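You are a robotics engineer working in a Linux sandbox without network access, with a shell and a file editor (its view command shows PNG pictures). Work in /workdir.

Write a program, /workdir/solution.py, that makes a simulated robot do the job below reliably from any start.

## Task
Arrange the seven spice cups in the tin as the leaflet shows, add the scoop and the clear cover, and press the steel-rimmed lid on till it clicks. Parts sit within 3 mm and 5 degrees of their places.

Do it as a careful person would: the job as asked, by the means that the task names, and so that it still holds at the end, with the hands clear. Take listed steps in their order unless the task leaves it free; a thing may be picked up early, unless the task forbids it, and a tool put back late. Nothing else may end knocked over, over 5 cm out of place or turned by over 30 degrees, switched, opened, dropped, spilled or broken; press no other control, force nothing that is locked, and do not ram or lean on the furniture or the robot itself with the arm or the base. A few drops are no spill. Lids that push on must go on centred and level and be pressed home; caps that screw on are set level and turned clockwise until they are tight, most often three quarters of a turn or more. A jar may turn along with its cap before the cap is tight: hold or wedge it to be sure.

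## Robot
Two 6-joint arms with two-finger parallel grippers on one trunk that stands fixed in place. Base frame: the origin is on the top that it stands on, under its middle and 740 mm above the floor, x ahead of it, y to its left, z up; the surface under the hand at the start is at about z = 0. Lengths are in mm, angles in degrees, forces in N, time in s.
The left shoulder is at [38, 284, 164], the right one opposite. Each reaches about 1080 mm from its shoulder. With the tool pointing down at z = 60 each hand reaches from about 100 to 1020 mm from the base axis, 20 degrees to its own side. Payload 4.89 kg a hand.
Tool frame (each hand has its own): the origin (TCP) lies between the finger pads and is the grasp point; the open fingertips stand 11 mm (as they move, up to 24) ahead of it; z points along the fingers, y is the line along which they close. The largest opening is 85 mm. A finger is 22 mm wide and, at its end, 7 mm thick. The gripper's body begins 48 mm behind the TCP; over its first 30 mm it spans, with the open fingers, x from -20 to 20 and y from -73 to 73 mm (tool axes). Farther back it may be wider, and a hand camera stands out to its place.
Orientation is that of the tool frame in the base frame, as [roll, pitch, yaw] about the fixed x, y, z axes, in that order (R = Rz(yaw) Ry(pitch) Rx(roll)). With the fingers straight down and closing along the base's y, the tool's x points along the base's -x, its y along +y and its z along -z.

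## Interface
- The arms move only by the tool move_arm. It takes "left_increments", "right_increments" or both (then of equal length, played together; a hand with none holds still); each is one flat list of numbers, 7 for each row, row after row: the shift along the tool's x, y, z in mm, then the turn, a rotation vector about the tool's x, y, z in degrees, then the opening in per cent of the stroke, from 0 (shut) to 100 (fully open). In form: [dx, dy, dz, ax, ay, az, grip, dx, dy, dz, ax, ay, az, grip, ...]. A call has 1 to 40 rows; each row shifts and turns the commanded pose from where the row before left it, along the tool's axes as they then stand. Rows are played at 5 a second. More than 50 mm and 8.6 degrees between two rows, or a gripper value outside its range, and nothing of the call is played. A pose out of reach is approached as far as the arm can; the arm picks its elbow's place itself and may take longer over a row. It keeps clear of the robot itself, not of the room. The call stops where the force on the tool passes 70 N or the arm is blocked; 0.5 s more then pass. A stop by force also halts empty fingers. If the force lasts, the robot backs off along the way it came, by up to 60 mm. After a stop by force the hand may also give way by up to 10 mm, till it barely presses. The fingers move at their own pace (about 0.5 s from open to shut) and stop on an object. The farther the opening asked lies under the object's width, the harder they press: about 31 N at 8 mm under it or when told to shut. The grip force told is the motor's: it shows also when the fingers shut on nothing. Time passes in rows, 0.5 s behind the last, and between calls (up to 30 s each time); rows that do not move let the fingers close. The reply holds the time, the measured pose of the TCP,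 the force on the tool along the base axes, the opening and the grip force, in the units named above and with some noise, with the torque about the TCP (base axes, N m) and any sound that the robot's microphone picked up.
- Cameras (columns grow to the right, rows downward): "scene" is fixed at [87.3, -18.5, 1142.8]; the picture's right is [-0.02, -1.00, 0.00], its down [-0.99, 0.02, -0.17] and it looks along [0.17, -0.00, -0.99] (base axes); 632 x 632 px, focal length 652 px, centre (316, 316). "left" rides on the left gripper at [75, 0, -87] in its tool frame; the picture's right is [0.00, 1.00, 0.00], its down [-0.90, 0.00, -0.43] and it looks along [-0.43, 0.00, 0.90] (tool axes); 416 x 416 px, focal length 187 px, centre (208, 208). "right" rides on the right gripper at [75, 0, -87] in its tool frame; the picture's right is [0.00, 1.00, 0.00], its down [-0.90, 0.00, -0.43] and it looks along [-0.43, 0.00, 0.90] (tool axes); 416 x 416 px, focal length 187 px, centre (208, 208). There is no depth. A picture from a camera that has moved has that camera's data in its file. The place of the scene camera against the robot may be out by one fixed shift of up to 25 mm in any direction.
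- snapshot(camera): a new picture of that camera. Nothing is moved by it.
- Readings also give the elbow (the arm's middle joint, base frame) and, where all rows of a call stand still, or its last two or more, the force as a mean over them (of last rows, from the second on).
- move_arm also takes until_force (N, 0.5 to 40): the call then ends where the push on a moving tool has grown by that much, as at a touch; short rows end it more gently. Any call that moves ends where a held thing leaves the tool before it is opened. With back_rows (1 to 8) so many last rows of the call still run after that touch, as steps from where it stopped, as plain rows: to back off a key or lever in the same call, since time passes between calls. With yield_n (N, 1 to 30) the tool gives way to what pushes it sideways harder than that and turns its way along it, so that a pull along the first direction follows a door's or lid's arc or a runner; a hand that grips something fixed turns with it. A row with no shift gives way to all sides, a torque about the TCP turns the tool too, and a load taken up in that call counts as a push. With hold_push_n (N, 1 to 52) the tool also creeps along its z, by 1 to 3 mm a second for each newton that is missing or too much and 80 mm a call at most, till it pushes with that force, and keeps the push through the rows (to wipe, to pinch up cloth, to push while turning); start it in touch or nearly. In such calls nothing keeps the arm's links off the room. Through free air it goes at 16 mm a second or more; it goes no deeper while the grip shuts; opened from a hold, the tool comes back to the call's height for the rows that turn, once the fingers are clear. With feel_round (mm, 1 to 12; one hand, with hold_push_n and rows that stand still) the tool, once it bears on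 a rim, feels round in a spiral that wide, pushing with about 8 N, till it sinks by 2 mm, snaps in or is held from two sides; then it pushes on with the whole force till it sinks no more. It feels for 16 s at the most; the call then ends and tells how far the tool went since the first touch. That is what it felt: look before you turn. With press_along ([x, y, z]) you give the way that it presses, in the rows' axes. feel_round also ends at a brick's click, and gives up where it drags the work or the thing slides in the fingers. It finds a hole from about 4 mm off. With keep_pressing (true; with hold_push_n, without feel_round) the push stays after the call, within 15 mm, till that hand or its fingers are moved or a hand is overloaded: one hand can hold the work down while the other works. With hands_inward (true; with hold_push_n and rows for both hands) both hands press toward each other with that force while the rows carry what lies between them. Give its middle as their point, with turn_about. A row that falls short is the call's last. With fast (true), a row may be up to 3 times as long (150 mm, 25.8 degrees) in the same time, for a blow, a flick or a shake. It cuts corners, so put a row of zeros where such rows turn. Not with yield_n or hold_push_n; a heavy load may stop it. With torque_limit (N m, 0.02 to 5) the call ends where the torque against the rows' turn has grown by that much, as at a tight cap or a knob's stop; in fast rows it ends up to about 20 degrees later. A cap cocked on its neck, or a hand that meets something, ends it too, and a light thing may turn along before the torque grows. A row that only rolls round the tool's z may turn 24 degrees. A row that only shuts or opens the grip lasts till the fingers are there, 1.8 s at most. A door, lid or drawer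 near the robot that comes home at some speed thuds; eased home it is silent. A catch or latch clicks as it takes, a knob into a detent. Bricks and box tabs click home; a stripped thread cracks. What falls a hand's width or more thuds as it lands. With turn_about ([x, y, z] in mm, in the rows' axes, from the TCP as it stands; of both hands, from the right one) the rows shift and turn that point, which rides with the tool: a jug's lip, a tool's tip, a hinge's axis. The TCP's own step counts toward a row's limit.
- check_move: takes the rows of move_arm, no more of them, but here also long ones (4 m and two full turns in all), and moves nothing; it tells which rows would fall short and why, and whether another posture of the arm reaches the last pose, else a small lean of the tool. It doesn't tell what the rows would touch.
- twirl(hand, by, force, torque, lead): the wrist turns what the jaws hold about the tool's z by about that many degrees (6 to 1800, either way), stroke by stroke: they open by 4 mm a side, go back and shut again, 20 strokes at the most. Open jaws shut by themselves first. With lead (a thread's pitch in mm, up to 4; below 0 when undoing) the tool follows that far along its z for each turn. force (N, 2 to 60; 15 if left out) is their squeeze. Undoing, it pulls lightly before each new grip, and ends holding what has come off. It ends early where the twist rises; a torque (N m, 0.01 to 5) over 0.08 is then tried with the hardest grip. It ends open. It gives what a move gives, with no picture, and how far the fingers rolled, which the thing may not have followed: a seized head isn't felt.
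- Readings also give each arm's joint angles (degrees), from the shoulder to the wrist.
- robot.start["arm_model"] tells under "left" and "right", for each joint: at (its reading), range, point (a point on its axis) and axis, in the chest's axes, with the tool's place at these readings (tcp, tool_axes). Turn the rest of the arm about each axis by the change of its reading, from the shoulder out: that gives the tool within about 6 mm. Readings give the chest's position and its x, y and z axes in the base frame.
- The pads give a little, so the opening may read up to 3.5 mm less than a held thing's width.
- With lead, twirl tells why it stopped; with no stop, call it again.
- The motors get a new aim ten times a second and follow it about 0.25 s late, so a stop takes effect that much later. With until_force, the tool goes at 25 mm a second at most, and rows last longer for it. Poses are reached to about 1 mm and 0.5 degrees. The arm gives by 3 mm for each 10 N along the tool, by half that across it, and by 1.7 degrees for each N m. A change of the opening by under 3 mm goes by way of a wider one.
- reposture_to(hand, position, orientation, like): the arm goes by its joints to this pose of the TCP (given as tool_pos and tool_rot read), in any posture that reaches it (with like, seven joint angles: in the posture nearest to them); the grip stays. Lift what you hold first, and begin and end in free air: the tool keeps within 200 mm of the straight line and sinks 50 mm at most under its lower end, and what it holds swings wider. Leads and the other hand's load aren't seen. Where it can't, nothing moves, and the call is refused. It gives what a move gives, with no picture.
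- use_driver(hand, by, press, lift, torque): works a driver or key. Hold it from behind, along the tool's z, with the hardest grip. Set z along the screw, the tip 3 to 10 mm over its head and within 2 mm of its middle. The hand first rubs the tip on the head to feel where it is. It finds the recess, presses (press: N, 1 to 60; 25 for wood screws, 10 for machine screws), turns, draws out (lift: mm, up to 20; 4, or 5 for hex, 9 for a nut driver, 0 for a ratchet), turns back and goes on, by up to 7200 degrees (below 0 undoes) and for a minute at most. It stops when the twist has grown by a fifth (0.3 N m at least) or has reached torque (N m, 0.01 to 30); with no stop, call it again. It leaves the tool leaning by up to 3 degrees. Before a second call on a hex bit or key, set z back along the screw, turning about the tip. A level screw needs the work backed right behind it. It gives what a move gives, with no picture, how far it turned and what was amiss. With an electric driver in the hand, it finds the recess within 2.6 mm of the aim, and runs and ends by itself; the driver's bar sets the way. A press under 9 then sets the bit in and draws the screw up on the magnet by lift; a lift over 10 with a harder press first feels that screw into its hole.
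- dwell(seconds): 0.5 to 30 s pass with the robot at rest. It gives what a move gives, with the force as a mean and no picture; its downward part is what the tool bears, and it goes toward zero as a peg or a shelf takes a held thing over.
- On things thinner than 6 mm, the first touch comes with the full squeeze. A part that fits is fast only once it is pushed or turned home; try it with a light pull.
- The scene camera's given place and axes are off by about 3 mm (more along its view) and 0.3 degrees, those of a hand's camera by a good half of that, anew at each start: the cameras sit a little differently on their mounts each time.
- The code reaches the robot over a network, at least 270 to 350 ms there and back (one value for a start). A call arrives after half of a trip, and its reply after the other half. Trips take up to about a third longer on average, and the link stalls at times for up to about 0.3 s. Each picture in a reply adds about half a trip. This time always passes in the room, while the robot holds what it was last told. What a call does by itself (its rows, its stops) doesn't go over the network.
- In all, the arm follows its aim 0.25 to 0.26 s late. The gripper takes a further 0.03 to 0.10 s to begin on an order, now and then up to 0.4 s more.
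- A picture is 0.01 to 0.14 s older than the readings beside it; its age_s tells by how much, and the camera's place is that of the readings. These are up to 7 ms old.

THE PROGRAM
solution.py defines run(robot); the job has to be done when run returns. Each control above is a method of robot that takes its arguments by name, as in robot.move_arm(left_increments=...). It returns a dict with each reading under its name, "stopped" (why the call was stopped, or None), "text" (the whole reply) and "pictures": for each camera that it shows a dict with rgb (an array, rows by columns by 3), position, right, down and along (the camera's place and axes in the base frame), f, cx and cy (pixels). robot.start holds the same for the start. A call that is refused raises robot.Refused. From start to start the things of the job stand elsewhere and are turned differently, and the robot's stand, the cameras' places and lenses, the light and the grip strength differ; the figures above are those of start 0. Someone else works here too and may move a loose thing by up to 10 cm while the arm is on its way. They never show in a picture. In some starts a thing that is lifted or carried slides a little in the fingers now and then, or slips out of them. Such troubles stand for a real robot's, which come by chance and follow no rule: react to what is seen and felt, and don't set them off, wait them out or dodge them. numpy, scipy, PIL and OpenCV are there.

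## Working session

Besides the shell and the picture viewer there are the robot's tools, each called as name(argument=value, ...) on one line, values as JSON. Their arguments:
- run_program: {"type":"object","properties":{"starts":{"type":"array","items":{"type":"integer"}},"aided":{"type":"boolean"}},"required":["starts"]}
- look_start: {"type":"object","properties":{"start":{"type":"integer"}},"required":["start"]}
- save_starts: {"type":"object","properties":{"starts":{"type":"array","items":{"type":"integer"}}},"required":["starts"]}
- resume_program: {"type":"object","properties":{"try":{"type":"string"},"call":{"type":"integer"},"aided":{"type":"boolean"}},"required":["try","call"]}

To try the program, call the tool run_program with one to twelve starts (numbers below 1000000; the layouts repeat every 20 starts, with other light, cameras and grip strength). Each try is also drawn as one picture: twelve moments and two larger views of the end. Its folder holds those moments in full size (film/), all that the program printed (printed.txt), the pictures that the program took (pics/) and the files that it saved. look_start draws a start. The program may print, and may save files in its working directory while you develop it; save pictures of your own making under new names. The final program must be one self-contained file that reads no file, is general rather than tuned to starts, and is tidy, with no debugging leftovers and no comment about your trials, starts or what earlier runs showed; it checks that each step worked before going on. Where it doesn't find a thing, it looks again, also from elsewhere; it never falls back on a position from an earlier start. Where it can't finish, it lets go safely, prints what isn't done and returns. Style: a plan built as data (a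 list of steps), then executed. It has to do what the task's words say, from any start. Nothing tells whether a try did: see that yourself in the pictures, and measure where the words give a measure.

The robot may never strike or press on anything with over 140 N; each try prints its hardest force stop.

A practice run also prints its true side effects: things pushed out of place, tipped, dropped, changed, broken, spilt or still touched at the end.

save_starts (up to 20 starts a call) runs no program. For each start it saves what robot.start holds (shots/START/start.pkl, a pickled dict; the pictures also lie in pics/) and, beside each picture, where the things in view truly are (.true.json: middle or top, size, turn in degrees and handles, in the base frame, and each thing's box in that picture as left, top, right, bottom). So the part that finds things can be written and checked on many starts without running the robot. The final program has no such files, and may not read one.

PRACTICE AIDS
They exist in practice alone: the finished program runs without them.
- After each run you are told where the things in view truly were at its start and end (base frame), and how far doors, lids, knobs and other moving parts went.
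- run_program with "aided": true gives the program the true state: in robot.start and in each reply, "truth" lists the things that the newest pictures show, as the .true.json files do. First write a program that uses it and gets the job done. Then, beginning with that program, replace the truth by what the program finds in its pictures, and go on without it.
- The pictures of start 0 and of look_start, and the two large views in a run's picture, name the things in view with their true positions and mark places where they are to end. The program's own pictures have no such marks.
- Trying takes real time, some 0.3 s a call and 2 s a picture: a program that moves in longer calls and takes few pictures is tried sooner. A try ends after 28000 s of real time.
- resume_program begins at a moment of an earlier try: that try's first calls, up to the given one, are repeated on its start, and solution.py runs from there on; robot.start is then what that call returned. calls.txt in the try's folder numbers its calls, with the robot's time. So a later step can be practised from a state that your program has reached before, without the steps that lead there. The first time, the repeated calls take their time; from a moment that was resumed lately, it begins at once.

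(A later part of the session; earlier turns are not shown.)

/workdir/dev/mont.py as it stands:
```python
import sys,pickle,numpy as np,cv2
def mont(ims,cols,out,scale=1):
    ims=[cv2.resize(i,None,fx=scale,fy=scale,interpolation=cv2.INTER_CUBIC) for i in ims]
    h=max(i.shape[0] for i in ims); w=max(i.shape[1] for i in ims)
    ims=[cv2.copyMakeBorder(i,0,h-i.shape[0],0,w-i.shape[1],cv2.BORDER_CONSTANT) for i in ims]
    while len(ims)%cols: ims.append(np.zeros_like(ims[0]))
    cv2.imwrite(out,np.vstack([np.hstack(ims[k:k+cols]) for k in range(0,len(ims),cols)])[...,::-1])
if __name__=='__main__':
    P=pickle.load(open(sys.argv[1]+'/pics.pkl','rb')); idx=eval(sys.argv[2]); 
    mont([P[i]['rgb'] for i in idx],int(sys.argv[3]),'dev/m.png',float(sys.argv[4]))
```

```bash
cd /workdir/dev; sed -n 331,700p src/e_job.py; cat ev.sh; ./ev.sh 041_start114 | tail -70
```

```text
    def shows_tin_unmoved(self, view):
        place, share = fit_rims([view], TIN, self.seen["tin"])
        return share > 0.45 and apart(place.foot, self.seen["tin"].foot) < (4.0 if self.arm.calibrated else 8.0)

    def search(self, part):
        """Looks for a part from high over its last place, then over the whole table."""
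        if part in self.seen:
            foot = self.seen[part].foot
            self.use(min(self.arms.values(), key=lambda arm: self.cost_over(arm, foot)))
            over = np.minimum(foot[:2], (BACK - 30.0, np.inf))
            if views := self.views_from([self.arm.pose_over(over, 230.0, twist) for twist in (-100.0, 0.0, 100.0)]):
                if SHAPES[part] is CUP and self.in_tin(part):
                    self.spot("tin", views)
                self.spot(part, views, 180.0)
                if part != "tin" and (part in self.lost or not stands_level(views, SHAPES[part], self.seen[part])):
                    self.seek_askew(part, views, foot)
        views = []
        for stations in reversed(SURVEYS):
            if part in self.lost:
                views += self.tour(stations)
                self.note(recognise([part], views, TABLE_MIDDLE, TABLE_HALF, taken=self.cups_besides(part)))
        if part in self.lost:
            self.vain_searches[part] += 1
            raise Setback(f"the {part} was not found")

    def seek_askew(self, part, views, last):
        """Looks at a part that may have fallen over from all sides, first round its last place, then round the best guess."""
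        shape, place, taken = SHAPES[part], Place(last), self.cups_besides(part)
        others = [name for name in SPICES if name != part and name in self.seen and apart(self.seen[name].foot, last) < 200.0]
        if shape is CUP and others:
            taken += [other.foot for other in recognise(others, views, last, 230.0).values()]
        for half in (170.0, 30.0):
            poses = [self.arm.pose_over(place.foot, 175.0, twist) for twist, _ in INSPECTION]
            poses = [pose.shifted(-60.0 * unit(pose.yaw)) for pose in poses]
            views = views + self.views_from([pose._replace(lean=25.0) for pose in poses if self.arm.strain(pose) < 200.0])
            place, score = recognise_askew(shape, views, place.foot, half, taken, self.seen["tin"].foot)
        if shape is CUP and place.tilt > 75.0:
            place = max(place, Place(place.above(CUP.height), 0.0, -place.up), key=lambda end: roughness(views, end))
        if score < (0.27 if self.vain_searches[part] else 0.35):
            self.seen[part] = Place(last)
            self.lost.add(part)
        elif not shape.bottom:
            self.note({part: fit_rims(views, shape, place, askew=True)[0]})
        else:
            self.note({part: place})
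            if place.tilt < 15.0 and self.spot(part, views, 15.0) == np.inf:
                self.note({part: place})

    def circle_tin(self, stations):
        """Views of the tin from stations round it, begun anew if it is moved meanwhile."""
        arm = self.arm
        arm.opening = 0.0
        for _ in range(4):
            poses = [arm.pose_over(self.seen["tin"].foot, z, twist) for twist, z in stations]
            views = []
            for pose in poses if wrap(arm.pose.yaw - arm.relaxed_yaw(arm.aim)) < 0.0 else poses[::-1]:
                arm.travel(pose)
                views.append(arm.look())
                if not self.shows_tin_unmoved(views[-1]) and self.spot("tin", views[-1:]) > 14.0:
                    break
            else:
                return views
            if "tin" in self.lost:
                break
        raise Setback("the tin is not where it was")

    def calibrate(self):
        mount, share = fit_mount(self.circle_tin(CALIBRATION), self.seen["tin"])
        if share < 0.3:
            raise Setback(f"the {self.arm.side} camera's views of the tin do not agree")
        self.arm.mount, self.arm.calibrated = mount, True

    def inspect(self):
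        """Measures the tin and, while it is open, the parts in it."""
        if not self.arm.calibrated:
            self.calibrate()
        views = self.circle_tin(INSPECTION)
        place, share = fit_rims(views, TIN, self.seen["tin"])
        if share < 0.3:
            raise Setback("the views of the tin do not agree")
        tin = at(place.foot, 0.0)
        self.note({"tin": Place(tin)})
        for group, floors in ((SPICES, (4.0,)), (["scoop"], SCOOP.perches)):
            parts = [part for part in group if self.in_tin(part)]
            if parts and not self.closed:
                self.lost.update(parts)
                self.note(recognise(parts, views, tin, 70.0, floors))
        turns = [wrap(bearing(self.seen[step.part].foot - tin) - step.direction - self.phase) for step in PLAN
                 if SHAPES[step.part] is CUP and step.distance and self.in_tin(step.part) and step.part not in self.lost]
        if len(turns) < 2 or np.ptp(turns) > 8.0:
            turns = [turn for turn in turns if abs(turn) < 8.0]
        if turns and abs(np.median(turns)) > 2.2 / np.sqrt(len(turns)):
            self.phase += np.median(turns)
        self.measured = True

    # ---- handling

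    def holds(self, hold):
        return abs(self.arm.width - hold.grip.width) < 2.5

    def station(self, hold, grasp, gap):
        """A pose over a grasp from which the fingers do not hide the part."""
        stand_off = max(0.0, hold.overhang + 20.0 - gap * np.tan(np.radians(31.0 + grasp.lean)))
        pose = grasp.shifted(stand_off * unit(grasp.yaw), hold.depth + gap)
        over_wall = abs(apart(pose.p, self.seen["tin"].foot) - TIN.reach) < 45.0
        return pose.at_least(TIN.height + TIP + 8.0) if over_wall else pose

    def approach(self, hold, heading):
        """Goes down toward a part and, if it stands level, measures it on the way; gives the pose to grip it at."""
        arm, part = self.arm, hold.part

        def grasp():
            place = self.seen[part]
            return hold.pose(place, place.heading if part == "scoop" and not place.tilt else heading)

        arm.travel(self.station(hold, grasp(), STATION_GAPS[0]))
        if self.seen[part].tilt > 0.0:
            return grasp()
        views = [arm.look()]
        if self.measured and self.in_tin(part) and self.shows_tin_unmoved(views[0]):
            return grasp()
        if self.spot(part, views) > 15.0:
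            raise Setback("it is not where it was")
        lower = self.station(hold, grasp(), STATION_GAPS[1])
        if arm.can_follow([lower]):
            if arm.feel([lower], step=5.0):
                raise Setback("something is in the hand's way")
            views.append(arm.look())
            if self.spot(part, views[1:]) > 4.0:
                raise Setback("it is not where it was")
            self.note({part: fit_rims(views, SHAPES[part], self.seen[part])[0]})
        return grasp()

    def pick(self, hold, heading):
        arm, part = self.arm, hold.part
        opening = arm.opening = min(hold.grip.opening, hold.grip.release + 3.0) if self.in_tin(part) else hold.grip.opening
        self.failed_picks.append((hold, heading + hold.turn))
        grasp = self.approach(hold, heading)
        ready = grasp.backed(hold.depth + 4.0)
        if arm.feel([ready.at_least(arm.aim[2]), ready, grasp]) and arm.pos[2] > grasp.p[2] + max(3.6, 0.3 * hold.depth):
            self.lost.add(part)
            raise Setback("the fingers met something on the way down")
        arm.grip(0.0)
        if not self.holds(hold):
            arm.grip(opening)
            self.lost.add(part)
            raise Setback("the fingers did not close on it")
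        self.failed_picks.pop()
        self.load = hold, grasp
        if part != "scoop":
            self.homes.setdefault(part, self.seen[part].foot)

    def carry(self, hold, target):
        """Takes the load to over a target, round other parts where that is not much farther."""
        arm, height, reach = self.arm, CARRY_FOOT + hold.rise, SHAPES[hold.part].reach
        arm.rise(height + reach * abs(np.sin(np.radians(arm.pose.lean - hold.lean))))
        arc = arm.swing(arm.pose, target.at_least(height), 12)
        aside = unit(bearing(target.p - arm.aim) + 90.0) * np.sin(np.radians(np.r_[0:181:15, 180]))[:, None]

        def cost(poses):
            feet = [hold.place(pose).foot for pose in (arm.pose, *poses)]
            return sum(apart(a, b) * (1.0 + 4.0 * (self.room(hold.part, b) < reach + 10.0)
                                      + 0.5 * max(0.0, b[0] + reach - BACK)) for a, b in zip(feet, feet[1:]))

        ways = [[pose.shifted(bulge * side) for pose, side in zip(arc, aside)] for bulge in range(-120, 121, 30)]
        way = next((way for way in sorted(ways, key=cost) if arm.can_follow(way)), None)
        if way is None:
            raise Setback("there is no way to carry it")
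        arm.follow(way)
        if not self.holds(hold):
            raise Setback("it is no longer in the fingers")

    def clear_of_cups(self, step):
        """A step's place, shifted a little away from the walls of cups that crowd it."""
        foot = self.goal(step).foot
        if step.part == "scoop":
            foot = foot + at(0.5 * (self.seen["salt"].foot - self.seen["tin"].foot)[:2], 0.0)
        if SHAPES[step.part] is CUP:
            others = [self.seen[spice].foot for spice in SPICES if spice != step.part and self.in_tin(spice)]
            for _ in range(2):
                foot = foot + sum(at(0.5 * max(0.0, CUP_SPACING - apart(foot, other)) * unit(bearing(foot - other)), 0.0)
                                  for other in others)
        return Place(foot)

    def last_look(self, hold, target):
        """Checks over the tin that it has not moved or, where the load hides it, how the load sits in the fingers."""
        view, shape = self.arm.look(), SHAPES[hold.part]
        if shape in (CUP, SCOOP):
            if not self.shows_tin_unmoved(view):
                raise Setback("the tin is not where it was")
            return target
        expected = hold.place(self.arm.pose._replace(p=self.arm.pos)).foot
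        place, share = max((fit_rims([view], shape, Place(expected - slide * UP)) for slide in (0.0, 4.0, 8.0)),
                           key=lambda fit: fit[1])
        if share < 0.3:
            raise Setback("it does not sit level in the fingers")
        return target._replace(p=target.p + expected - place.foot)

    def seat(self, hold, target):
        """Lowers the load till it touches; if it is caught on an edge, tries a little to each side."""
        lowest, highest = hold.grip.seating
        for offset in (np.zeros(2), *(1.8 * unit(np.array([0.0, 180.0, 90.0, 270.0])))):
            pose = target.shifted(offset)
            stops = [pose.shifted(z=z) for z in (52.0, 32.0, 16.0, lowest + 10.0, lowest) if pose.p[2] + z < self.arm.aim[2] - 2.0]
            if not self.arm.feel([pose.at_least(self.arm.aim[2] - 1.0), *stops], force=3.0, step=2.5) and lowest < 0.0:
                raise Setback("it met nothing where it should stand")
            if self.arm.pos[2] < pose.p[2] + highest:
                return
            self.arm.follow([self.arm.pose.shifted(z=8.0)], 4.0)
        raise Setback("it is caught above its place")

    def let_go(self):
        """Eases the squeeze before opening, so that the fingers do not spring apart."""
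        hold, _ = self.load
        self.arm.grip(max(0.0, self.arm.width - 2.7))
        self.arm.grip(hold.grip.release)
        self.seen[hold.part], self.load, self.measured = hold.place(self.arm.pose), None, False
        self.arm.rise(TRAVEL_Z)

    def nudge(self, step):
        """Pushes a cup to its place from inside, with the fingers shut."""
        arm, cup, goal = self.arm, self.seen[step.part].foot, self.goal(step).foot
        way, z = bearing(goal - cup), step.floor + CUP.height + TIP - 10.0
        start = min((Pose(at(cup, z), yaw) for yaw in (way, way + 180.0)), key=arm.strain)
        end = start._replace(p=at(goal[:2] + NUDGE_REACH * unit(way), z))
        self.corrections[step.part] += 1
        arm.opening = 0.0
        arm.travel(start.at_least(TIN.height + TIP + 15.0))
        if arm.feel([start.shifted(z=20.0), start]):
            raise Setback("the fingers met something on the way down")
        arm.feel([end.shifted(-6.0 * unit(way)), end], force=3.0, step=1.5)
        arm.follow([arm.pose.shifted(-10.0 * unit(way))], 4.0)
        arm.rise(TRAVEL_Z)
        self.seen[step.part] = Place(goal)
        self.inspect()


def run(robot):
    job = Job(robot)
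    job.execute()
    try:
        job.arm.rise(SURVEY_Z)
    except Setback as trouble:
        print(f"while taking the hand away: {trouble}")
    left = [step.part for step in job.remaining()]
    print("Not done: " + ", ".join(left) if left else "The tin is filled and its lid has clicked home.")
#!/bin/bash
# events after drops
grep -E "^(DROP|ASIDE|SETBACK|    askew|  choice|    T |  cannot)" /workdir/runs/$1/log.txt | awk '/^DROP/{p=1} p' | sed 's/Place(foot=array(//; s/, heading=np.float64//; s/up=array//' | cut -c1-${2:-150}
    askew 11 30.0 score 0.47 tilt 36 -27 [384.6   8.2  35.1] | spice scoop [-1.3 10.1  5.6] 33 23s
ASIDE scoop [384.6,   8.2,  35.1]), heading=-79.09441230234388, ([ 0.5, -0.3,  0.8]))
  choice left [  0.    0.    0.  312.6   0. ]
SETBACK the fingers met something on the way down
    askew 7 170.0 score 0.44 tilt 26 -35 [384.9   9.6  32.4] | spice scoop [-2.2 11.6  3.6] 32 55s
    askew 11 30.0 score 0.47 tilt 35 -24 [384.2   8.3  34.8] | spice scoop [-1.6 10.5  5.4] 32 23s
ASIDE scoop [384.2,   8.3,  34.8]), heading=-78.68973717935097, ([ 0.5, -0.2,  0.8]))
  choice left [  0.  180.    0.  145.9 180. ]
SETBACK the fingers met something on the way down
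    askew 7 170.0 score 0.44 tilt 26 -19 [384.1   8.1  32.1] | spice scoop [-1.6 10.   3.3] 32 79s
    askew 11 30.0 score 0.46 tilt 28 -25 [384.1   8.9  32.7] | spice scoop [-1.5 10.3  3.8] 32 29s
ASIDE scoop [384.1,   8.9,  32.7]), heading=-77.86868154621364, ([ 0.4, -0.2,  0.9]))
  choice right [  0.    0.    0.  155.4  60. ]
SETBACK the fingers met something on the way down
    T salt cup [399.0, 2.0, 25.0] 86.0 0
    T spice scoop [392.0, -1.0, 36.0] -60.0 0
    askew 7 170.0 score 0.50 tilt 7 -117 [385.4  12.2  29.2] | spice scoop [-7.1 12.3  1.1] 0 76s
    askew 11 30.0 score 0.48 tilt 5 50 [384.4   9.9  28.6] | spice scoop [-7.2 11.4  0.6] 0 24s
ASIDE scoop [385.6,  10.2,  27.9])(299.5), ([0., 0., 1.]))
  choice right [ 24.5 180.  -30.  299.5 -90. ]
    T spice scoop [132.0, 197.0, 8.0] -90.0 0
    T salt cup [400.0, 0.0, 25.0] 87.0 0
  choice right [ 24.5 180.  -30.  -90.  -90. ]
    T spice scoop [400.0, -2.0, 96.0] -90.0 1
    T spice scoop [400.0, 0.0, 36.0] -90.0 0
  choice right [ 0.  0.  0. 10. 90.]
SETBACK it is not where it was
  cannot right Pose(p=array([ 268.6, -295.7,  175. ]), yaw=np.float64(55.29994801471534), lean=25.0)
    askew 6 170.0 score 0.33 tilt 37 149 [ 485.  -228.5   50.2] | steel-rimmed lid [-31.4  15.8  35.6] 0 14s
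    askew 8 30.0 score 0.45 tilt 11 162 [ 498.1 -235.2   26.8] | steel-rimmed lid [-14.8   6.4  14.1] 0 8s
  choice right [  0.    0.   -8.  357.4  90. ]
SETBACK the fingers did not close on it
    T steel-rimmed lid [511.0, -243.0, 23.0] 91.0 0
    askew 5 170.0 score 0.47 tilt 11 23 [ 510.3 -227.5   13.9] | steel-rimmed lid [ 1.1 16.3  1.2] 0 16s
    askew 7 30.0 score 0.45 tilt 11 25 [ 510.1 -226.9   14.6] | steel-rimmed lid [ 1.  17.   1.9] 0 7s
  choice right [ 0.   0.   8.  76.8 90. ]
SETBACK the fingers did not close on it
    T steel-rimmed lid [503.0, -241.0, 23.0] 91.0 0
    askew 5 170.0 score 0.47 tilt 11 16 [ 503.4 -226.1   14.6] | steel-rimmed lid [ 2.4 15.5  1.9] 0 12s
    askew 7 30.0 score 0.46 tilt 11 22 [ 505.  -226.    13.3] | steel-rimmed lid [ 3.9 15.8  0.6] 0 7s
  choice right [  0.   0.   8. 405.  90.]
SETBACK the fingers met something on the way down
    askew 5 170.0 score 0.48 tilt 11 24 [ 503.4 -224.9   14.2] | steel-rimmed lid [ 2.3 16.9  1.5] 0 11s
    askew 7 30.0 score 0.46 tilt 11 25 [ 504.3 -225.6   13.2] | steel-rimmed lid [ 3.1 16.3  0.5] 0 6s
  choice right [  0.    0.    0.  328.5  90. ]
SETBACK the fingers met something on the way down
    askew 5 170.0 score 0.48 tilt 10 20 [ 503.  -225.3   14.5] | steel-rimmed lid [ 1.7 16.3  1.8] 0 10s
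    askew 7 30.0 score 0.46 tilt 11 21 [ 504.1 -225.1   13.7] | steel-rimmed lid [ 2.9 16.6  1. ] 0 6s
  choice right [  0.    0.    0.  302.3  90. ]
SETBACK the fingers met something on the way down
    askew 5 170.0 score 0.48 tilt 11 24 [ 504.3 -225.5   13.7] | steel-rimmed lid [ 2.2 16.4  1. ] 0 10s
    askew 7 30.0 score 0.46 tilt 12 21 [ 504.5 -225.2   14.4] | steel-rimmed lid [ 2.5 16.5  1.6] 0 7s
  choice right [  0.    0.    0.  276.3  90. ]
SETBACK the fingers did not close on it
    askew 5 170.0 score 0.48 tilt 10 17 [ 503.8 -226.    13.7] | steel-rimmed lid [ 1.5 15.6  1. ] 0 11s
    askew 7 30.0 score 0.46 tilt 11 24 [ 504.2 -225.4   13.5] | steel-rimmed lid [ 2.1 16.5  0.9] 0 7s
  choice right [  0.    0.   -8.  268.4  90. ]
SETBACK the fingers did not close on it
    T steel-rimmed lid [487.0, -251.0, 23.0] 91.0 0
    T long maroon tray [411.0, -246.0, 7.0] -89.0 0
    askew 5 170.0 score 0.46 tilt 13 14 [ 488.2 -235.3   16.6] | steel-rimmed lid [ 3.5 16.3  3.8] 0 11s
    askew 7 30.0 score 0.45 tilt 12 11 [ 489.9 -235.9   14.4] | steel-rimmed lid [ 5.  15.5  1.7] 0 6s
  choice right [  0.   0.   8. 379.  90.]
SETBACK the fingers met something on the way down
    askew 5 170.0 score 0.48 tilt 12 17 [ 488.1 -234.5   14.6] | steel-rimmed lid [ 3.1 17.1  1.9] 0 11s
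    askew 7 30.0 score 0.45 tilt 12 20 [ 488.4 -234.7   14.3] | steel-rimmed lid [ 3.4 17.   1.6] 0 6s
  choice right [ 0.   0.   0.  42.2 90. ]
SETBACK the fingers met something on the way down
    askew 5 170.0 score 0.47 tilt 11 14 [ 488.9 -235.5   13.5] | steel-rimmed lid [ 3.8 16.   0.8] 0 12s
    askew 7 30.0 score 0.46 tilt 11 20 [ 489.  -234.9   13.7] | steel-rimmed lid [ 4.  16.8  1. ] 0 6s
```

```bash
cd /workdir/runs/041_start114; ls; grep -n -i "cover" log.txt | cut -c1-200 | head -30; head -30 log.txt | cut -c1-200
```

```text
calls.txt
film.png
log.txt
pics0.pk
pics1.pk
pics2.pk
pics3.pk
pics4.pk
pics5.pk
printed.txt
solution.py
50:    see cover [ 302.8 -246.4    4.4]  err [-0.2  0.6  0.4]
635:    askew 7 170.0 score 0.42 tilt 57 -95 [ 329.8 -143.5    5.2] | clear inner cover [26.3 96.8 -5.5] 0 56s
644:    askew 11 30.0 score 0.36 tilt 58 -97 [ 329.8 -144.7    4.8] | clear inner cover [26.1 95.6 -5.9] 0 15s
671:    askew 7 170.0 score 0.42 tilt 2 139 [ 302.9 -246.3    9.4] | clear inner cover [-0.3  0.9  2.4] 0 50s
679:    askew 10 30.0 score 0.40 tilt 6 18 [ 301.8 -246.6    8.8] | clear inner cover [-0.4  0.7  1.8] 0 16s
702:    T clear inner cover [271.0, 176.0, 24.0] 133.0 0
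1302:STEP cover 1
1306:  pic 292 approach pick cover
1307:    rec 1 cover MISSING rest 0.23
1311:STEP cover 2
1313:  pic 293 views_from search cover
1315:  pic 294 views_from search cover
1317:  pic 295 views_from search cover
1318:    rec 3 cover MISSING rest 0.53
1320:  pic 296 views_from seek_askew cover
1322:  pic 297 views_from seek_askew cover
1325:  pic 298 views_from seek_askew cover
1328:  pic 299 views_from seek_askew cover
1330:  pic 300 views_from seek_askew cover
1332:    see cover [ 502.1 -241.2   27.8] tilt 10 177 err [ 231.1 -417.2   14.8]
1334:  pic 301 circle_tin inspect cover
1336:  pic 302 circle_tin inspect cover
1338:  pic 303 circle_tin inspect cover
1340:  pic 304 circle_tin inspect cover
1353:STEP cover 3
1364:STEP cover 4
1367:  pic 305 views_from search cover
1369:  pic 306 views_from search cover
1371:  pic 307 views_from search cover
1372:    rec 3 cover MISSING rest 0.50
STEP salt 1
  m 8.7 l 38  [-66.4 148.2 688.5] -90.0 w 0.1 F [-0.3, 0.1, 0.2] 
  m 12.5 r 10  [ 450.2 -330.4  260. ] 0.1 w 0.2 F [0.5, -0.2, -0.5] 
  pic 0 views_from tour salt
  m 19.9 r 28  [ 469.5 -330.2  259.3] -150.0 w 0.2 F [0.8, 0.0, 0.0] 
  pic 1 views_from tour salt
  m 31.7 r 46  [480.3 -80.4 260.2] -200.1 w 0.2 F [0.3, 0.5, -0.7] 
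  pic 2 views_from tour salt
  m 35.4 r 10  [480.8 130.1 261. ] -180.1 w 0.2 F [0.4, -0.8, 0.0] 
  pic 3 views_from tour salt
  m 39.0 r 10  [458.8 329.4 259. ] -180.1 w 0.2 F [-0.6, 0.8, -0.2] 
  pic 4 views_from tour salt
  m 45.1 r 22  [379.8 331.3 259. ] 50.0 w 0.2 F [0.3, 0.2, 0.6] 
  pic 5 views_from tour salt
  m 48.9 r 10  [230.3 330.5 260.3] 29.9 w 0.2 F [-0.2, -0.5, -0.4] 
  pic 6 views_from tour salt
  m 52.6 r 10  [179.4 149.4 260.6] 19.9 w 0.2 F [-0.2, 1.3, -0.3] 
  pic 7 views_from tour salt
  m 56.3 r 10  [367.2  78.8 260.2] 0.0 w 0.2 F [-0.2, -0.2, -0.7] 
  pic 8 views_from tour salt
  m 60.0 r 10  [230.7 -58.5 258.4] 0.1 w 0.2 F [-0.5, -0.5, -0.1] 
  pic 9 views_from tour salt
  m 63.8 r 10  [ 300.3 -240.9  261.7] 0.1 w 0.2 F [-0.5, 0.9, 0.2] 
  pic 10 views_from tour salt
    low share 93.0 0.24 11
    rec 11 tin 0.77 rest 0.00
    see tin [399.4  -0.7   1.1]  err [-1.6  1.3  1.1]
  m 72.9 r 16  [401.1  -0.4 149.5] -82.6 w 0.2 F [-0.6, -0.1, 0.0] 
  pic 11 circle_tin calibrate salt
  m 77.9 r 16  [399.7   0.1 115.3] 7.3 w 0.2 F [-0.1, -1.2, 0.9] 
```

```bash
cd /workdir/dev; cat tail.py; cat pics.py; cat build.sh; cat x_drops3.py
```

```text
# ======== development tail
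import pickle as _pk, sys as _sys, time as _time
np.set_printoptions(suppress=True,precision=1,linewidth=200)
_LOG=open('log.txt','w'); _S=dict(n=0,truth={},t0=_time.process_time())
_TN={'tin':'round spice tin','scoop':'spice scoop','cover':'clear inner cover','lid':'steel-rimmed lid',**{s:s+' cup' for s in SPICES}}
def _log(*a): print(*a,file=_LOG,flush=True)
def _true(part):
    t=_S['truth'].get(_TN[part])
    if not t: return None
    c=np.r_[t['centre'][:2],t['foot_top_z'][0]]
    if part=='scoop': c[:2]-=12*unit(t['yaw'])
    return c
def _wrap(cls,name,after=None,before=None):
    f=getattr(cls,name)
    def g(self,*a,**k):
        if before: before(self,*a,**k)
        r=f(self,*a,**k)
        if after: after(self,r,*a,**k)
        return r
    setattr(cls,name,g)
def _moved(arm,ok,rows,**opt):
    r=arm.reply; ex=[f'{k}={r[k]}' for k in r if k not in arm.robot.start and 'joints allow' not in k and 'stop' not in k and 'mean' not in k]
    _log('  m',r['clock'],arm.side[0],len(rows),{k:v for k,v in opt.items() if k!='press_along'} or '',arm.pos,round(bearing(arm.rot[:,1])-90,1),'w',arm.width,'F',r[arm.side+'_ft_force'],(r['stopped'] or '')[:130].replace('the force on the tool changed by as much as was asked; the commanded pose now lies on the row','TOUCH'),*ex)
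_wrap(Arm,'play',_moved)
def _look(arm):
    r=arm.robot.snapshot(camera=arm.side); pic=r['pictures'][arm.side]; p=dict(pic); f=_sys._getframe(1); tag=[]
    while f:
        if f.f_code.co_name not in('g','run','execute','perform','_run') and f.f_globals is globals(): tag.append(f.f_code.co_name)
        f=f.f_back
    p.update(tag=' '.join(tag[:2]+[_S.get('part','')]),side=arm.side,pos=arm.pos,rot=arm.rot,width=arm.width,mount=arm.mount,clock=arm.reply['clock'],truth={t['name']:t for t in r.get('truth',[])})
    for n,t in p['truth'].items():
        o=_S['truth'].get(n)
        if o and 'cloth' not in n and (np.abs(np.subtract(o['centre'],t['centre'])).max()>1.5 or abs(o.get('tilt',0)-t.get('tilt',0))>1): _log('    T',n,t['centre'],t.get('yaw'),t.get('tilt'))
    _S['truth'].update(p['truth']); p['rgb']=cv2.imencode('.png',p['rgb'])[1].tobytes()
    with open(f"pics{_S['n']//80}.pk",'ab') as fh: _pk.dump(p,fh)
    _log('  pic',_S['n'],p['tag']); _S['n']+=1
    return View(pic,arm.width,arm.mount)
Arm.look=_look
_wrap(Arm,'can_follow',lambda arm,ok,poses: ok or _log('  cannot',arm.side,poses[-1]))
def _noted(job,r,found):
    for k,v in found.items():
        t=_true(k); _log('    see',k,v.foot,v.heading if k=='scoop' else f'tilt {v.tilt:.0f} {bearing(v.up):.0f}' if v.tilt else '','' if t is None else f'err {v.foot-t}')
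_wrap(Job,'note',_noted)
def _perf(job,step): _S['part']=step.part; _log('STEP',step.part,job.tries[step.part])
_wrap(Job,'perform',before=_perf)
_wrap(Job,'set_aside',before=lambda job,step: (print('aside',step.part),_log('ASIDE',step.part,job.seen[step.part])))
_wrap(Job,'choose',lambda job,r,*a,**k: _log('  choice',job.arm.side,r and np.array([r[0].grip.out,r[0].turn,r[0].lean,r[1],r[2]])))
_wrap(Job,'calibrate',lambda job,r: _log('  mount',job.arm.side,job.arm.mount.round(2).tolist()))
_wrap(Job,'last_look',lambda job,r,hold,target: _log('  target',r.p,'shift',r.p-target.p))
_wrap(Job,'seat',lambda job,r,hold,target: _log('  seated',hold.part,job.arm.pos-target.p))
_wrap(Job,'nudge',before=lambda job,step: (print('nudge',step.part,job.error(step)[0].round(1)),_log('NUDGE',step.part)))
_wrap(Job,'recover',before=lambda job: _log('SETBACK',_sys.exc_info()[1]))
def _insp(job,r):
    _log('  ERR',round(job.phase,1),*[f"{s.part[:4]} {(job.seen[s.part].foot-job.goal(s).foot)}"+(f' {job.error(s)[1]}' if s.part=='scoop' else '')+('LOST' if s.part in job.lost else '') for s in PLAN[:8] if job.in_tin(s.part)])
_wrap(Job,'inspect',_insp)
_fit=fit_rims
def fit_rims(views,shape,foot,askew=False):
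    r=_fit(views,shape,foot,askew)
    if r[1]<.3 and not askew: _log('    low share',shape.reach,round(r[1],2),len(views))
    return r
_rec=recognise; _mis=spice_misfits; _circ=EdgeMap.circles
def recognise(parts,views,centre,half,floors=(GROUND,),taken=()):
    _S['c']=[]; r=_rec(parts,views,centre,half,floors,taken); out=[]
    for k in parts:
        if k not in r: out.append(f'{k} MISSING'); continue
        s=max([s for s,xy in _S['c'] if apart(xy,r[k].foot)<6]+[0]); o=f'{k[:4]} {s:.2f}'
        if k in SPICES:
            m=_mis(views,r[k]); i=list(SPICES).index(k); o+=f' {m[i]:.1f}/{np.delete(m,i).min():.1f}'
        if k=='scoop': o+=f" h{EdgeMap(views,r[k].foot,45,r[k].foot[2]+15.3,.7).handle(r[k].foot)[0]:.2f}"
        out.append(o)
    rest=max([s for s,xy in _S['c'] if all(apart(xy,v.foot)>=6 for v in r.values())]+[0])
    _log('    rec',len(views),' | '.join(out),f'rest {rest:.2f}'); return r
def _c(self,shape,count): r=_circ(self,shape,count); _S.setdefault('c',[]).extend(r); return r
EdgeMap.circles=_c
_ask=recognise_askew
def recognise_askew(shape,views,centre,half,taken,tin):
    t0=_time.process_time(); p,s=_ask(shape,views,centre,half,taken,tin)
    near=min((t for t in _S['truth'].values()),key=lambda t:np.linalg.norm(p.above(shape.height/2)-t['centre']))
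    _log('    askew',len(views),half,f'score {s:.2f} tilt {p.tilt:.0f} {bearing(p.up):.0f}',p.foot,'|',near['name'],p.above(shape.height/2)-near['centre'],near.get('tilt'),f'{_time.process_time()-t0:.0f}s'); return p,s
_run=run
def run(robot):
    try: _run(robot)
    finally: _log('END cpu',_time.process_time()-_S['t0'])
import pickle,glob,sys,numpy as np,cv2
sys.path.insert(0,'/workdir/dev')
from mont import mont
def rundir(run):
    run=str(run)
    if '/' in run: return run
    a,_,b=run.partition('.')
    return glob.glob(f'/workdir/runs/{int(a):03d}_start{b or "*"}')[0]
def load(run):
    out=[]
    for fn in sorted(glob.glob(rundir(run)+'/pics*.pk')):
        with open(fn,'rb') as f:
            while True:
                try: p=pickle.load(f)
                except Exception: break
                if isinstance(p['rgb'],bytes): p['rgb']=cv2.imdecode(np.frombuffer(p['rgb'],np.uint8),1)
                out.append(p)
    return out
if __name__=='__main__':
    P=load(sys.argv[1]); idx=eval(sys.argv[2]); h=int(sys.argv[5]) if len(sys.argv)>5 else 416
    mont([cv2.putText(P[i]['rgb'][:h].copy(),f"{i} {P[i]['tag']}",(3,12),0,.45,(255,255,0),1) for i in idx],int(sys.argv[3]),'/workdir/dev/m.png',float(sys.argv[4]))
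#!/bin/bash
cd /workdir/dev; cat src/[a-e]_*.py > final.py
if [ "$1" = final ]; then cp final.py ../solution.py; else cat final.py tail.py $1 > ../solution.py; fi
python3 -m pyflakes final.py 2>/dev/null; python3 -m py_compile ../solution.py && wc -l final.py

# ======== test: let things fall on the way, and go on with the real program
_rng=None; _drops=Counter(); _P=dict(cup=.3,scoop=.7,cover=.35,lid=.35)
_carry=Job.carry
def _dropping(job,hold,target):
    global _rng
    if _rng is None: _rng=np.random.default_rng(int(abs(job.robot.start['right_tool_pos'][0]*977+job.robot.start['left_tool_pos'][1]*131)))
    part=hold.part; arm=job.arm
    if _sys._getframe(1).f_code.co_name!='bring' or _drops[part]: return _carry(job,hold,target)
    _drops[part]=1
    if _rng.random()>_P.get(part,_P['cup']): return _carry(job,hold,target)
    f=arm.follow
    def follow(poses,step=45.):
        if len(poses)!=14: return f(poses,step)
        way=[arm.pose]+poses; togo=_rng.uniform(35,110) if SHAPES[part] is CUP else _rng.uniform(20,200)
        L=np.cumsum([0]+[apart(hold.place(a).foot,hold.place(b).foot) for a,b in zip(way,way[1:])]); s=max(1,L[-1]-togo); k=int(np.searchsorted(L,s)); u=(s-L[k-1])/(L[k]-L[k-1])
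        mid=Pose(way[k-1].p+u*(way[k].p-way[k-1].p),way[k-1].yaw+u*wrap(way[k].yaw-way[k-1].yaw),way[k].lean)
        f(way[1:k]+[mid]); arm.grip(hold.grip.opening+5); arm.grip(0.); _log('DROP',part,round(togo)); print('DROP',part)
    arm.follow=follow
    try: return _carry(job,hold,target)
    finally: del arm.follow
Job.carry=_dropping
```

```bash
cd /workdir/runs/041_start114; sed -n 596,712p log.txt | grep -v "^  m " | cut -c1-220
```

```text
  pic 105 views_from seek_askew scoop
  pic 106 views_from seek_askew scoop
    askew 7 170.0 score 0.47 tilt 43 -27 [384.7  10.9  37.2] | spice scoop [-2.4 11.3  7. ] 38 52s
  pic 107 views_from seek_askew scoop
  pic 108 views_from seek_askew scoop
  pic 109 views_from seek_askew scoop
  pic 110 views_from seek_askew scoop
    askew 11 30.0 score 0.47 tilt 42 -20 [384.6  10.3  35.8] | spice scoop [-2.3 11.4  5.7] 38 22s
    see scoop [384.6  10.3  35.8] -81.38189279418417 err [-5.5  1.4 21.8]
ASIDE scoop Place(foot=array([384.6,  10.3,  35.8]), heading=-81.38189279418417, up=array([ 0.6, -0.2,  0.7]))
  choice right [  0.  180.  -60.  -20.3 210. ]
SETBACK the fingers met something on the way down
STEP scoop 3
  pic 111 views_from search scoop
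  pic 112 views_from search scoop
  pic 113 views_from search scoop
    rec 3 scoop MISSING rest 0.47
  pic 114 views_from seek_askew scoop
  pic 115 views_from seek_askew scoop
  pic 116 views_from seek_askew scoop
  pic 117 views_from seek_askew scoop
    askew 7 170.0 score 0.42 tilt 57 -95 [ 329.8 -143.5    5.2] | clear inner cover [26.3 96.8 -5.5] 0 56s
  pic 118 views_from seek_askew scoop
  pic 119 views_from seek_askew scoop
  pic 120 views_from seek_askew scoop
  pic 121 views_from seek_askew scoop
    askew 11 30.0 score 0.36 tilt 58 -97 [ 329.8 -144.7    4.8] | clear inner cover [26.1 95.6 -5.9] 0 15s
    see scoop [ 329.8 -144.7    4.8] -178.6913648210524 err [ -60.3 -153.5   -9.2]
ASIDE scoop Place(foot=array([ 329.8, -144.7,    4.8]), heading=-178.6913648210524, up=array([-0.1, -0.8,  0.5]))
  choice right [  0.  180.  -60.  -96.5 210. ]
SETBACK the fingers met something on the way down
STEP scoop 4
  pic 122 views_from search scoop
  pic 123 views_from search scoop
  pic 124 views_from search scoop
    rec 3 scoop MISSING rest 0.66
  pic 125 views_from seek_askew scoop
  pic 126 views_from seek_askew scoop
  pic 127 views_from seek_askew scoop
  pic 128 views_from seek_askew scoop
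    askew 7 170.0 score 0.42 tilt 2 139 [ 302.9 -246.3    9.4] | clear inner cover [-0.3  0.9  2.4] 0 50s
  pic 129 views_from seek_askew scoop
  pic 130 views_from seek_askew scoop
  cannot right Pose(p=array([ 268.8, -295.7,  175. ]), yaw=np.float64(55.30523272187743), lean=25.0)
  pic 131 views_from seek_askew scoop
    askew 10 30.0 score 0.40 tilt 6 18 [ 301.8 -246.6    8.8] | clear inner cover [-0.4  0.7  1.8] 0 16s
    see scoop [ 301.8 -246.6    8.8] -69.59323754005828 err [ -88.4 -255.4   -5.2]
    rec 10 scoop MISSING rest 0.59
    see scoop [ 301.8 -246.6    8.8] -69.59323754005828 err [ -88.4 -255.4   -5.2]
ASIDE scoop Place(foot=array([ 301.8, -246.6,    8.8]), heading=-69.59323754005828, up=array([0.1, 0. , 1. ]))
  choice right [ 0.   0.   0.  18.3 60. ]
STEP scoop 5
    T clear inner cover [271.0, 176.0, 24.0] 133.0 0
  pic 132 views_from search scoop
  pic 133 views_from search scoop
  pic 134 views_from search scoop
    rec 3 scoop MISSING rest 0.61
  pic 135 views_from seek_askew scoop
  pic 136 views_from seek_askew scoop
```

View /workdir/runs/041_start114/film.png

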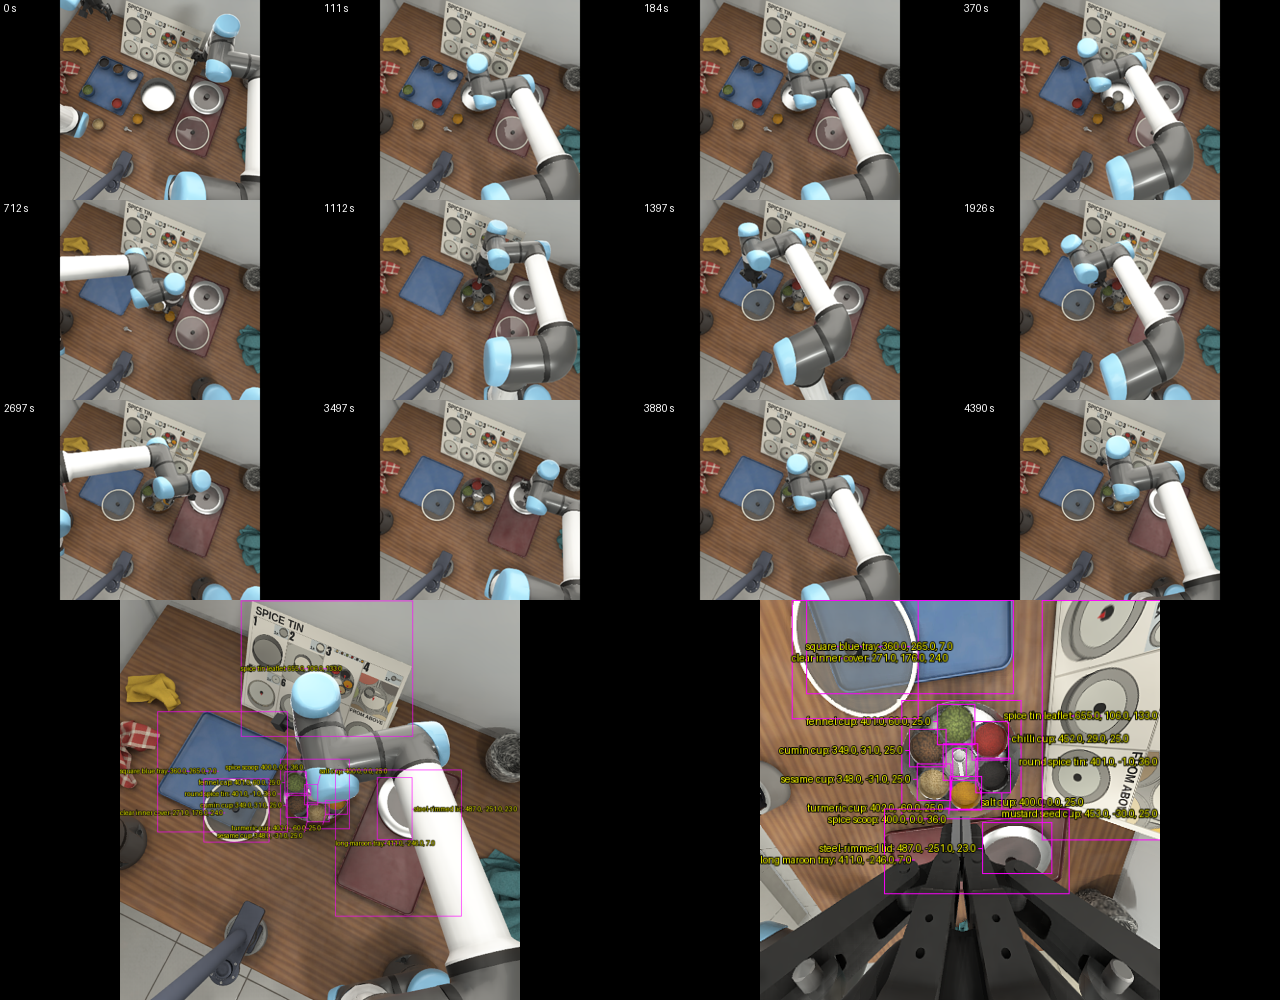

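```bash
cd /workdir/dev; ./ev.sh 041_start116 170 | head -60; echo ......; ./ev.sh 041_start111 170 | head -60
```

```text
DROP salt 84
SETBACK it is no longer in the fingers
    T salt cup [352.0, 98.0, 33.0] 145.0 90
    askew 7 170.0 score 0.41 tilt 89 -125 [363.9 113.7  31.5] | salt cup [-0.2 -1.5 -1.3] 90 18s
    askew 11 30.0 score 0.37 tilt 88 -125 [363.6 113.5  31.5] | salt cup [-0.5 -1.6 -0.9] 90 19s
ASIDE salt [339.3,  79.3,  32.7]), heading=0.0, ([ 0.6,  0.8, -0. ]))
  choice right [  0.   90.    0.  234.7 330. ]
    T salt cup [400.0, 225.0, 33.0] -120.0 90
    askew 6 170.0 score 0.50 tilt 88 -30 [383.7 236.1  30.6] | salt cup [ 1.8  0.5 -1.7] 90 13s
    askew 10 30.0 score 0.51 tilt 89 -31 [384.1 236.4  30.9] | salt cup [ 2.1  0.5 -1.6] 90 9s
ASIDE salt [384.1, 236.4,  30.9]), heading=-117.3244639904063, ([ 0.9, -0.5,  0. ]))
  choice right [  0.  180.  -90.  -31.4 120. ]
    T round spice tin [323.0, 56.0, 36.0] -95.0 0
    T salt cup [405.0, 211.0, 25.0] -38.0 0
    T spice tin leaflet [586.0, 213.0, 133.0] -88.0 0
  choice right [ 26.4 -90.    0.  140.  150. ]
    T salt cup [327.0, 55.0, 107.0] -29.0 0
    T salt cup [325.0, 56.0, 25.0] -29.0 0
    T salt cup [323.0, 56.0, 25.0] -28.0 0
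  choice right [ 26.4 -90.    0.  250.  110. ]
    T sesame cup [271.0, 26.0, 106.0] -53.0 0
    T sesame cup [272.0, 28.0, 25.0] -53.0 0
    T sesame cup [272.0, 26.0, 25.0] -53.0 0
  choice right [ 26.4  90.    0.  310.   50. ]
    T cumin cup [273.0, 86.0, 109.0] -170.0 1
    T cumin cup [272.0, 86.0, 25.0] -170.0 0
  choice right [ 26.4  90.    0.  330.  -10. ]
    T fennel cup [324.0, 117.0, 111.0] 113.0 0
    T fennel cup [324.0, 118.0, 25.0] 114.0 0
    T fennel cup [323.0, 116.0, 25.0] 113.0 0
  choice right [ 26.4  90.    0.  330.  -70. ]
DROP chilli 69
SETBACK it is no longer in the fingers
    T chilli cup [462.0, 105.0, 29.0] -48.0 90
    askew 7 170.0 score 0.39 tilt 90 41 [447.9  92.4  26.6] | chilli cup [ 1.8  1.1 -2.3] 90 17s
    askew 10 30.0 score 0.39 tilt 89 41 [447.8  92.3  26.9] | chilli cup [ 1.7  1.  -1.5] 90 10s
ASIDE chilli [447.8,  92.3,  26.9]), heading=130.86127030738243, ([0.8, 0.7, 0. ]))
  choice left [  0.  180.  -90.   40.7 240. ]
    T chilli cup [405.0, 236.0, 25.0] 76.0 0
    T spice tin leaflet [602.0, 223.0, 133.0] -88.0 0
  choice left [ 26.4  90.    0.  260.  -70. ]
    T chilli cup [375.0, 86.0, 109.0] 110.0 0
    T chilli cup [375.0, 86.0, 25.0] 110.0 0
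  choice left [  26.4   90.     0.   280.  -130. ]
    T mustard seed cup [377.0, 25.0, 110.0] 46.0 1
    T mustard seed cup [374.0, 26.0, 25.0] 47.0 0
  choice right [  26.4  -90.     0.   160.  -166.5]
    T turmeric cup [324.0, -2.0, 112.0] 126.0 0
    T turmeric cup [323.0, -2.0, 25.0] 126.0 0
  choice right [ 24.5 180.  -30.  104.5 -90. ]
DROP scoop 28
SETBACK it is no longer in the fingers
    T spice scoop [318.0, 91.0, 40.0] -100.0 10
    askew 7 170.0 score 0.50 tilt 16 80 [320.8 101.8  28.1] | spice scoop [ 3.1 13.  -4.2] 10 66s
    askew 11 30.0 score 0.49 tilt 12 102 [320.5 103.1  29.6] | spice scoop [ 2.2 13.7 -2.6] 10 23s
ASIDE scoop [321. , 104.5,  28.4])(260.0), ([0., 0., 1.]))
  choice right [ 24.5 180.  -30.  260.  -90. ]
SETBACK it is no longer in the fingers
    T spice scoop [290.0, 271.0, 12.0] 29.0 180
    askew 7 170.0 score 0.51 tilt 25 14 [276.8 264.7   1.6] | spice scoop [-9.9 -5.5 -3.1] 180 51s
......
DROP salt 71
SETBACK it is no longer in the fingers
    T salt cup [370.0, 15.0, 33.0] 140.0 90
    askew 7 170.0 score 0.44 tilt 90 -130 [383.2  30.   32.5] | salt cup [-0.2 -1.2 -0.5] 90 18s
    askew 11 30.0 score 0.43 tilt 90 -131 [382.8  29.7  33.3] | salt cup [-0.9 -1.3  0.4] 90 16s
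ASIDE salt [355.4,  -2.2,  33.4]), heading=0.0, ([ 0.7,  0.8, -0. ]))
  choice right [  0.   90.    0.  229.4 300. ]
SETBACK the fingers met something on the way down
    askew 7 170.0 score 0.44 tilt 90 -129 [381.9  30.5  32.3] | salt cup [-1.3 -1.9 -0.6] 90 25s
    askew 11 30.0 score 0.43 tilt 89 -130 [382.7  30.   32.6] | salt cup [-0.8 -2.2  0. ] 90 16s
ASIDE salt [355.8,  -2.3,  33.4]), heading=0.0, ([ 0.6,  0.8, -0. ]))
  choice right [  0.   90.    0.   50.1 300. ]
SETBACK the fingers met something on the way down
    askew 7 170.0 score 0.43 tilt 90 50 [356.5  -0.7  32.7] | salt cup [-0.1 -0.5 -0.2] 90 19s
    askew 11 30.0 score 0.44 tilt 90 -131 [383.   30.2  33.6] | salt cup [-0.7 -1.7  0.5] 90 16s
ASIDE salt [355.6,  -1.6,  33.3]), heading=0.0, ([0.7, 0.8, 0. ]))
  choice right [  0.   90.    0.  229.2 300. ]
SETBACK the fingers met something on the way down
    askew 7 170.0 score 0.45 tilt 89 -131 [382.3  29.7  32.8] | salt cup [-1.4 -2.2  0.1] 90 18s
    askew 11 30.0 score 0.43 tilt 89 -130 [382.4  29.9  33.1] | salt cup [-1.2 -2.1  0.3] 90 15s
ASIDE salt [355.2,  -2.1,  33.5]), heading=0.0, ([ 0.6,  0.8, -0. ]))
  choice right [  0.   90.    0.   49.5 300. ]
SETBACK the fingers met something on the way down
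    askew 7 170.0 score 0.44 tilt 91 49 [356.6  -0.6  32.7] | salt cup [ 0.2 -0.7 -0.5] 90 18s
    askew 11 30.0 score 0.44 tilt 90 -131 [383.2  30.3  33.8] | salt cup [-0.4 -1.6  0.6] 90 15s
ASIDE salt [355.9,  -1.6,  33.5]), heading=0.0, ([0.6, 0.8, 0. ]))
  choice right [  0.   90.    0.  229.5 300. ]
SETBACK the fingers met something on the way down
    askew 7 170.0 score 0.43 tilt 90 49 [356.7  -0.8  32.5] | salt cup [ 0.4 -0.9 -0.5] 90 22s
    askew 11 30.0 score 0.44 tilt 90 -131 [382.8  29.7  32.5] | salt cup [-1.  -2.1 -0.4] 90 15s
ASIDE salt [355.1,  -1.9,  32.7]), heading=0.0, ([ 0.7,  0.8, -0. ]))
  choice right [  0.   90.    0.   48.7 300. ]
SETBACK the fingers met something on the way down
    askew 7 170.0 score 0.43 tilt 88 -131 [382.9  29.8  32.6] | salt cup [-0.8 -2.2  0.3] 90 18s
    askew 11 30.0 score 0.41 tilt 89 -130 [382.3  29.9  33.1] | salt cup [-1.2 -2.1  0.4] 90 16s
ASIDE salt [355.3,  -2.2,  33.7]), heading=0.0, ([ 0.6,  0.8, -0. ]))
  choice left [  0. 180. -90.  50. 270.]
    T salt cup [449.0, 122.0, 25.0] 33.0 180
    askew 6 170.0 score 0.59 tilt 1 -5 [449.3 122.9   4.5] | salt cup [0.5 0.9 0.5] 180 13s
    askew 9 30.0 score 0.58 tilt 2 79 [449.2 121.7   3.4] | salt cup [ 0.3  0.2 -0.6] 180 8s
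  choice left [ 26.4 -90.    0.   70.   60. ]
SETBACK the fingers met something on the way down
    askew 6 170.0 score 0.58 tilt 1 -9 [448.5 123.1   3.9] | salt cup [-0.   1.  -0.1] 180 14s
    askew 9 30.0 score 0.57 tilt 1 74 [449.3 122.8   4.4] | salt cup [0.4 1.1 0.4] 180 8s
  choice left [ 26.4  90.    0.  240.  210. ]
SETBACK the fingers met something on the way down
    askew 6 170.0 score 0.59 tilt 2 -15 [448.7 123.1   4. ] | salt cup [0.3 0.9 0. ] 180 16s
    askew 9 30.0 score 0.58 tilt 1 74 [449.3 122.7   3.5] | salt cup [ 0.5  1.2 -0.5] 180 10s
  choice left [ 26.4  90.    0.  270.  210. ]
SETBACK the fingers met something on the way down
    askew 6 170.0 score 0.58 tilt 3 52 [448.5 121.9   4.1] | salt cup [0.1 0.7 0.1] 180 12s
    askew 9 30.0 score 0.58 tilt 2 63 [449.2 121.8   3.6] | salt cup [ 0.5  0.5 -0.5] 180 9s
  choice left [ 26.4 -90.    0.  100.   60. ]
SETBACK the fingers met something on the way down
    askew 6 170.0 score 0.58 tilt 1 -32 [449.5 123.1   3.4] | salt cup [-0.   0.8 -0.6] 180 13s
    askew 9 30.0 score 0.57 tilt 2 65 [449.3 122.1   4.1] | salt cup [-0.4  0.7  0.1] 180 9s
  choice left [ 26.4 -90.    0.   40.   60. ]
SETBACK the fingers met something on the way down
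    askew 6 170.0 score 0.58 tilt 2 -17 [449.2 123.7   4.1] | salt cup [0.1 1.4 0.1] 180 14s
    askew 9 30.0 score 0.57 tilt 2 -4 [449.  123.1   3. ] | salt cup [-0.1  1.  -1. ] 180 8s
```

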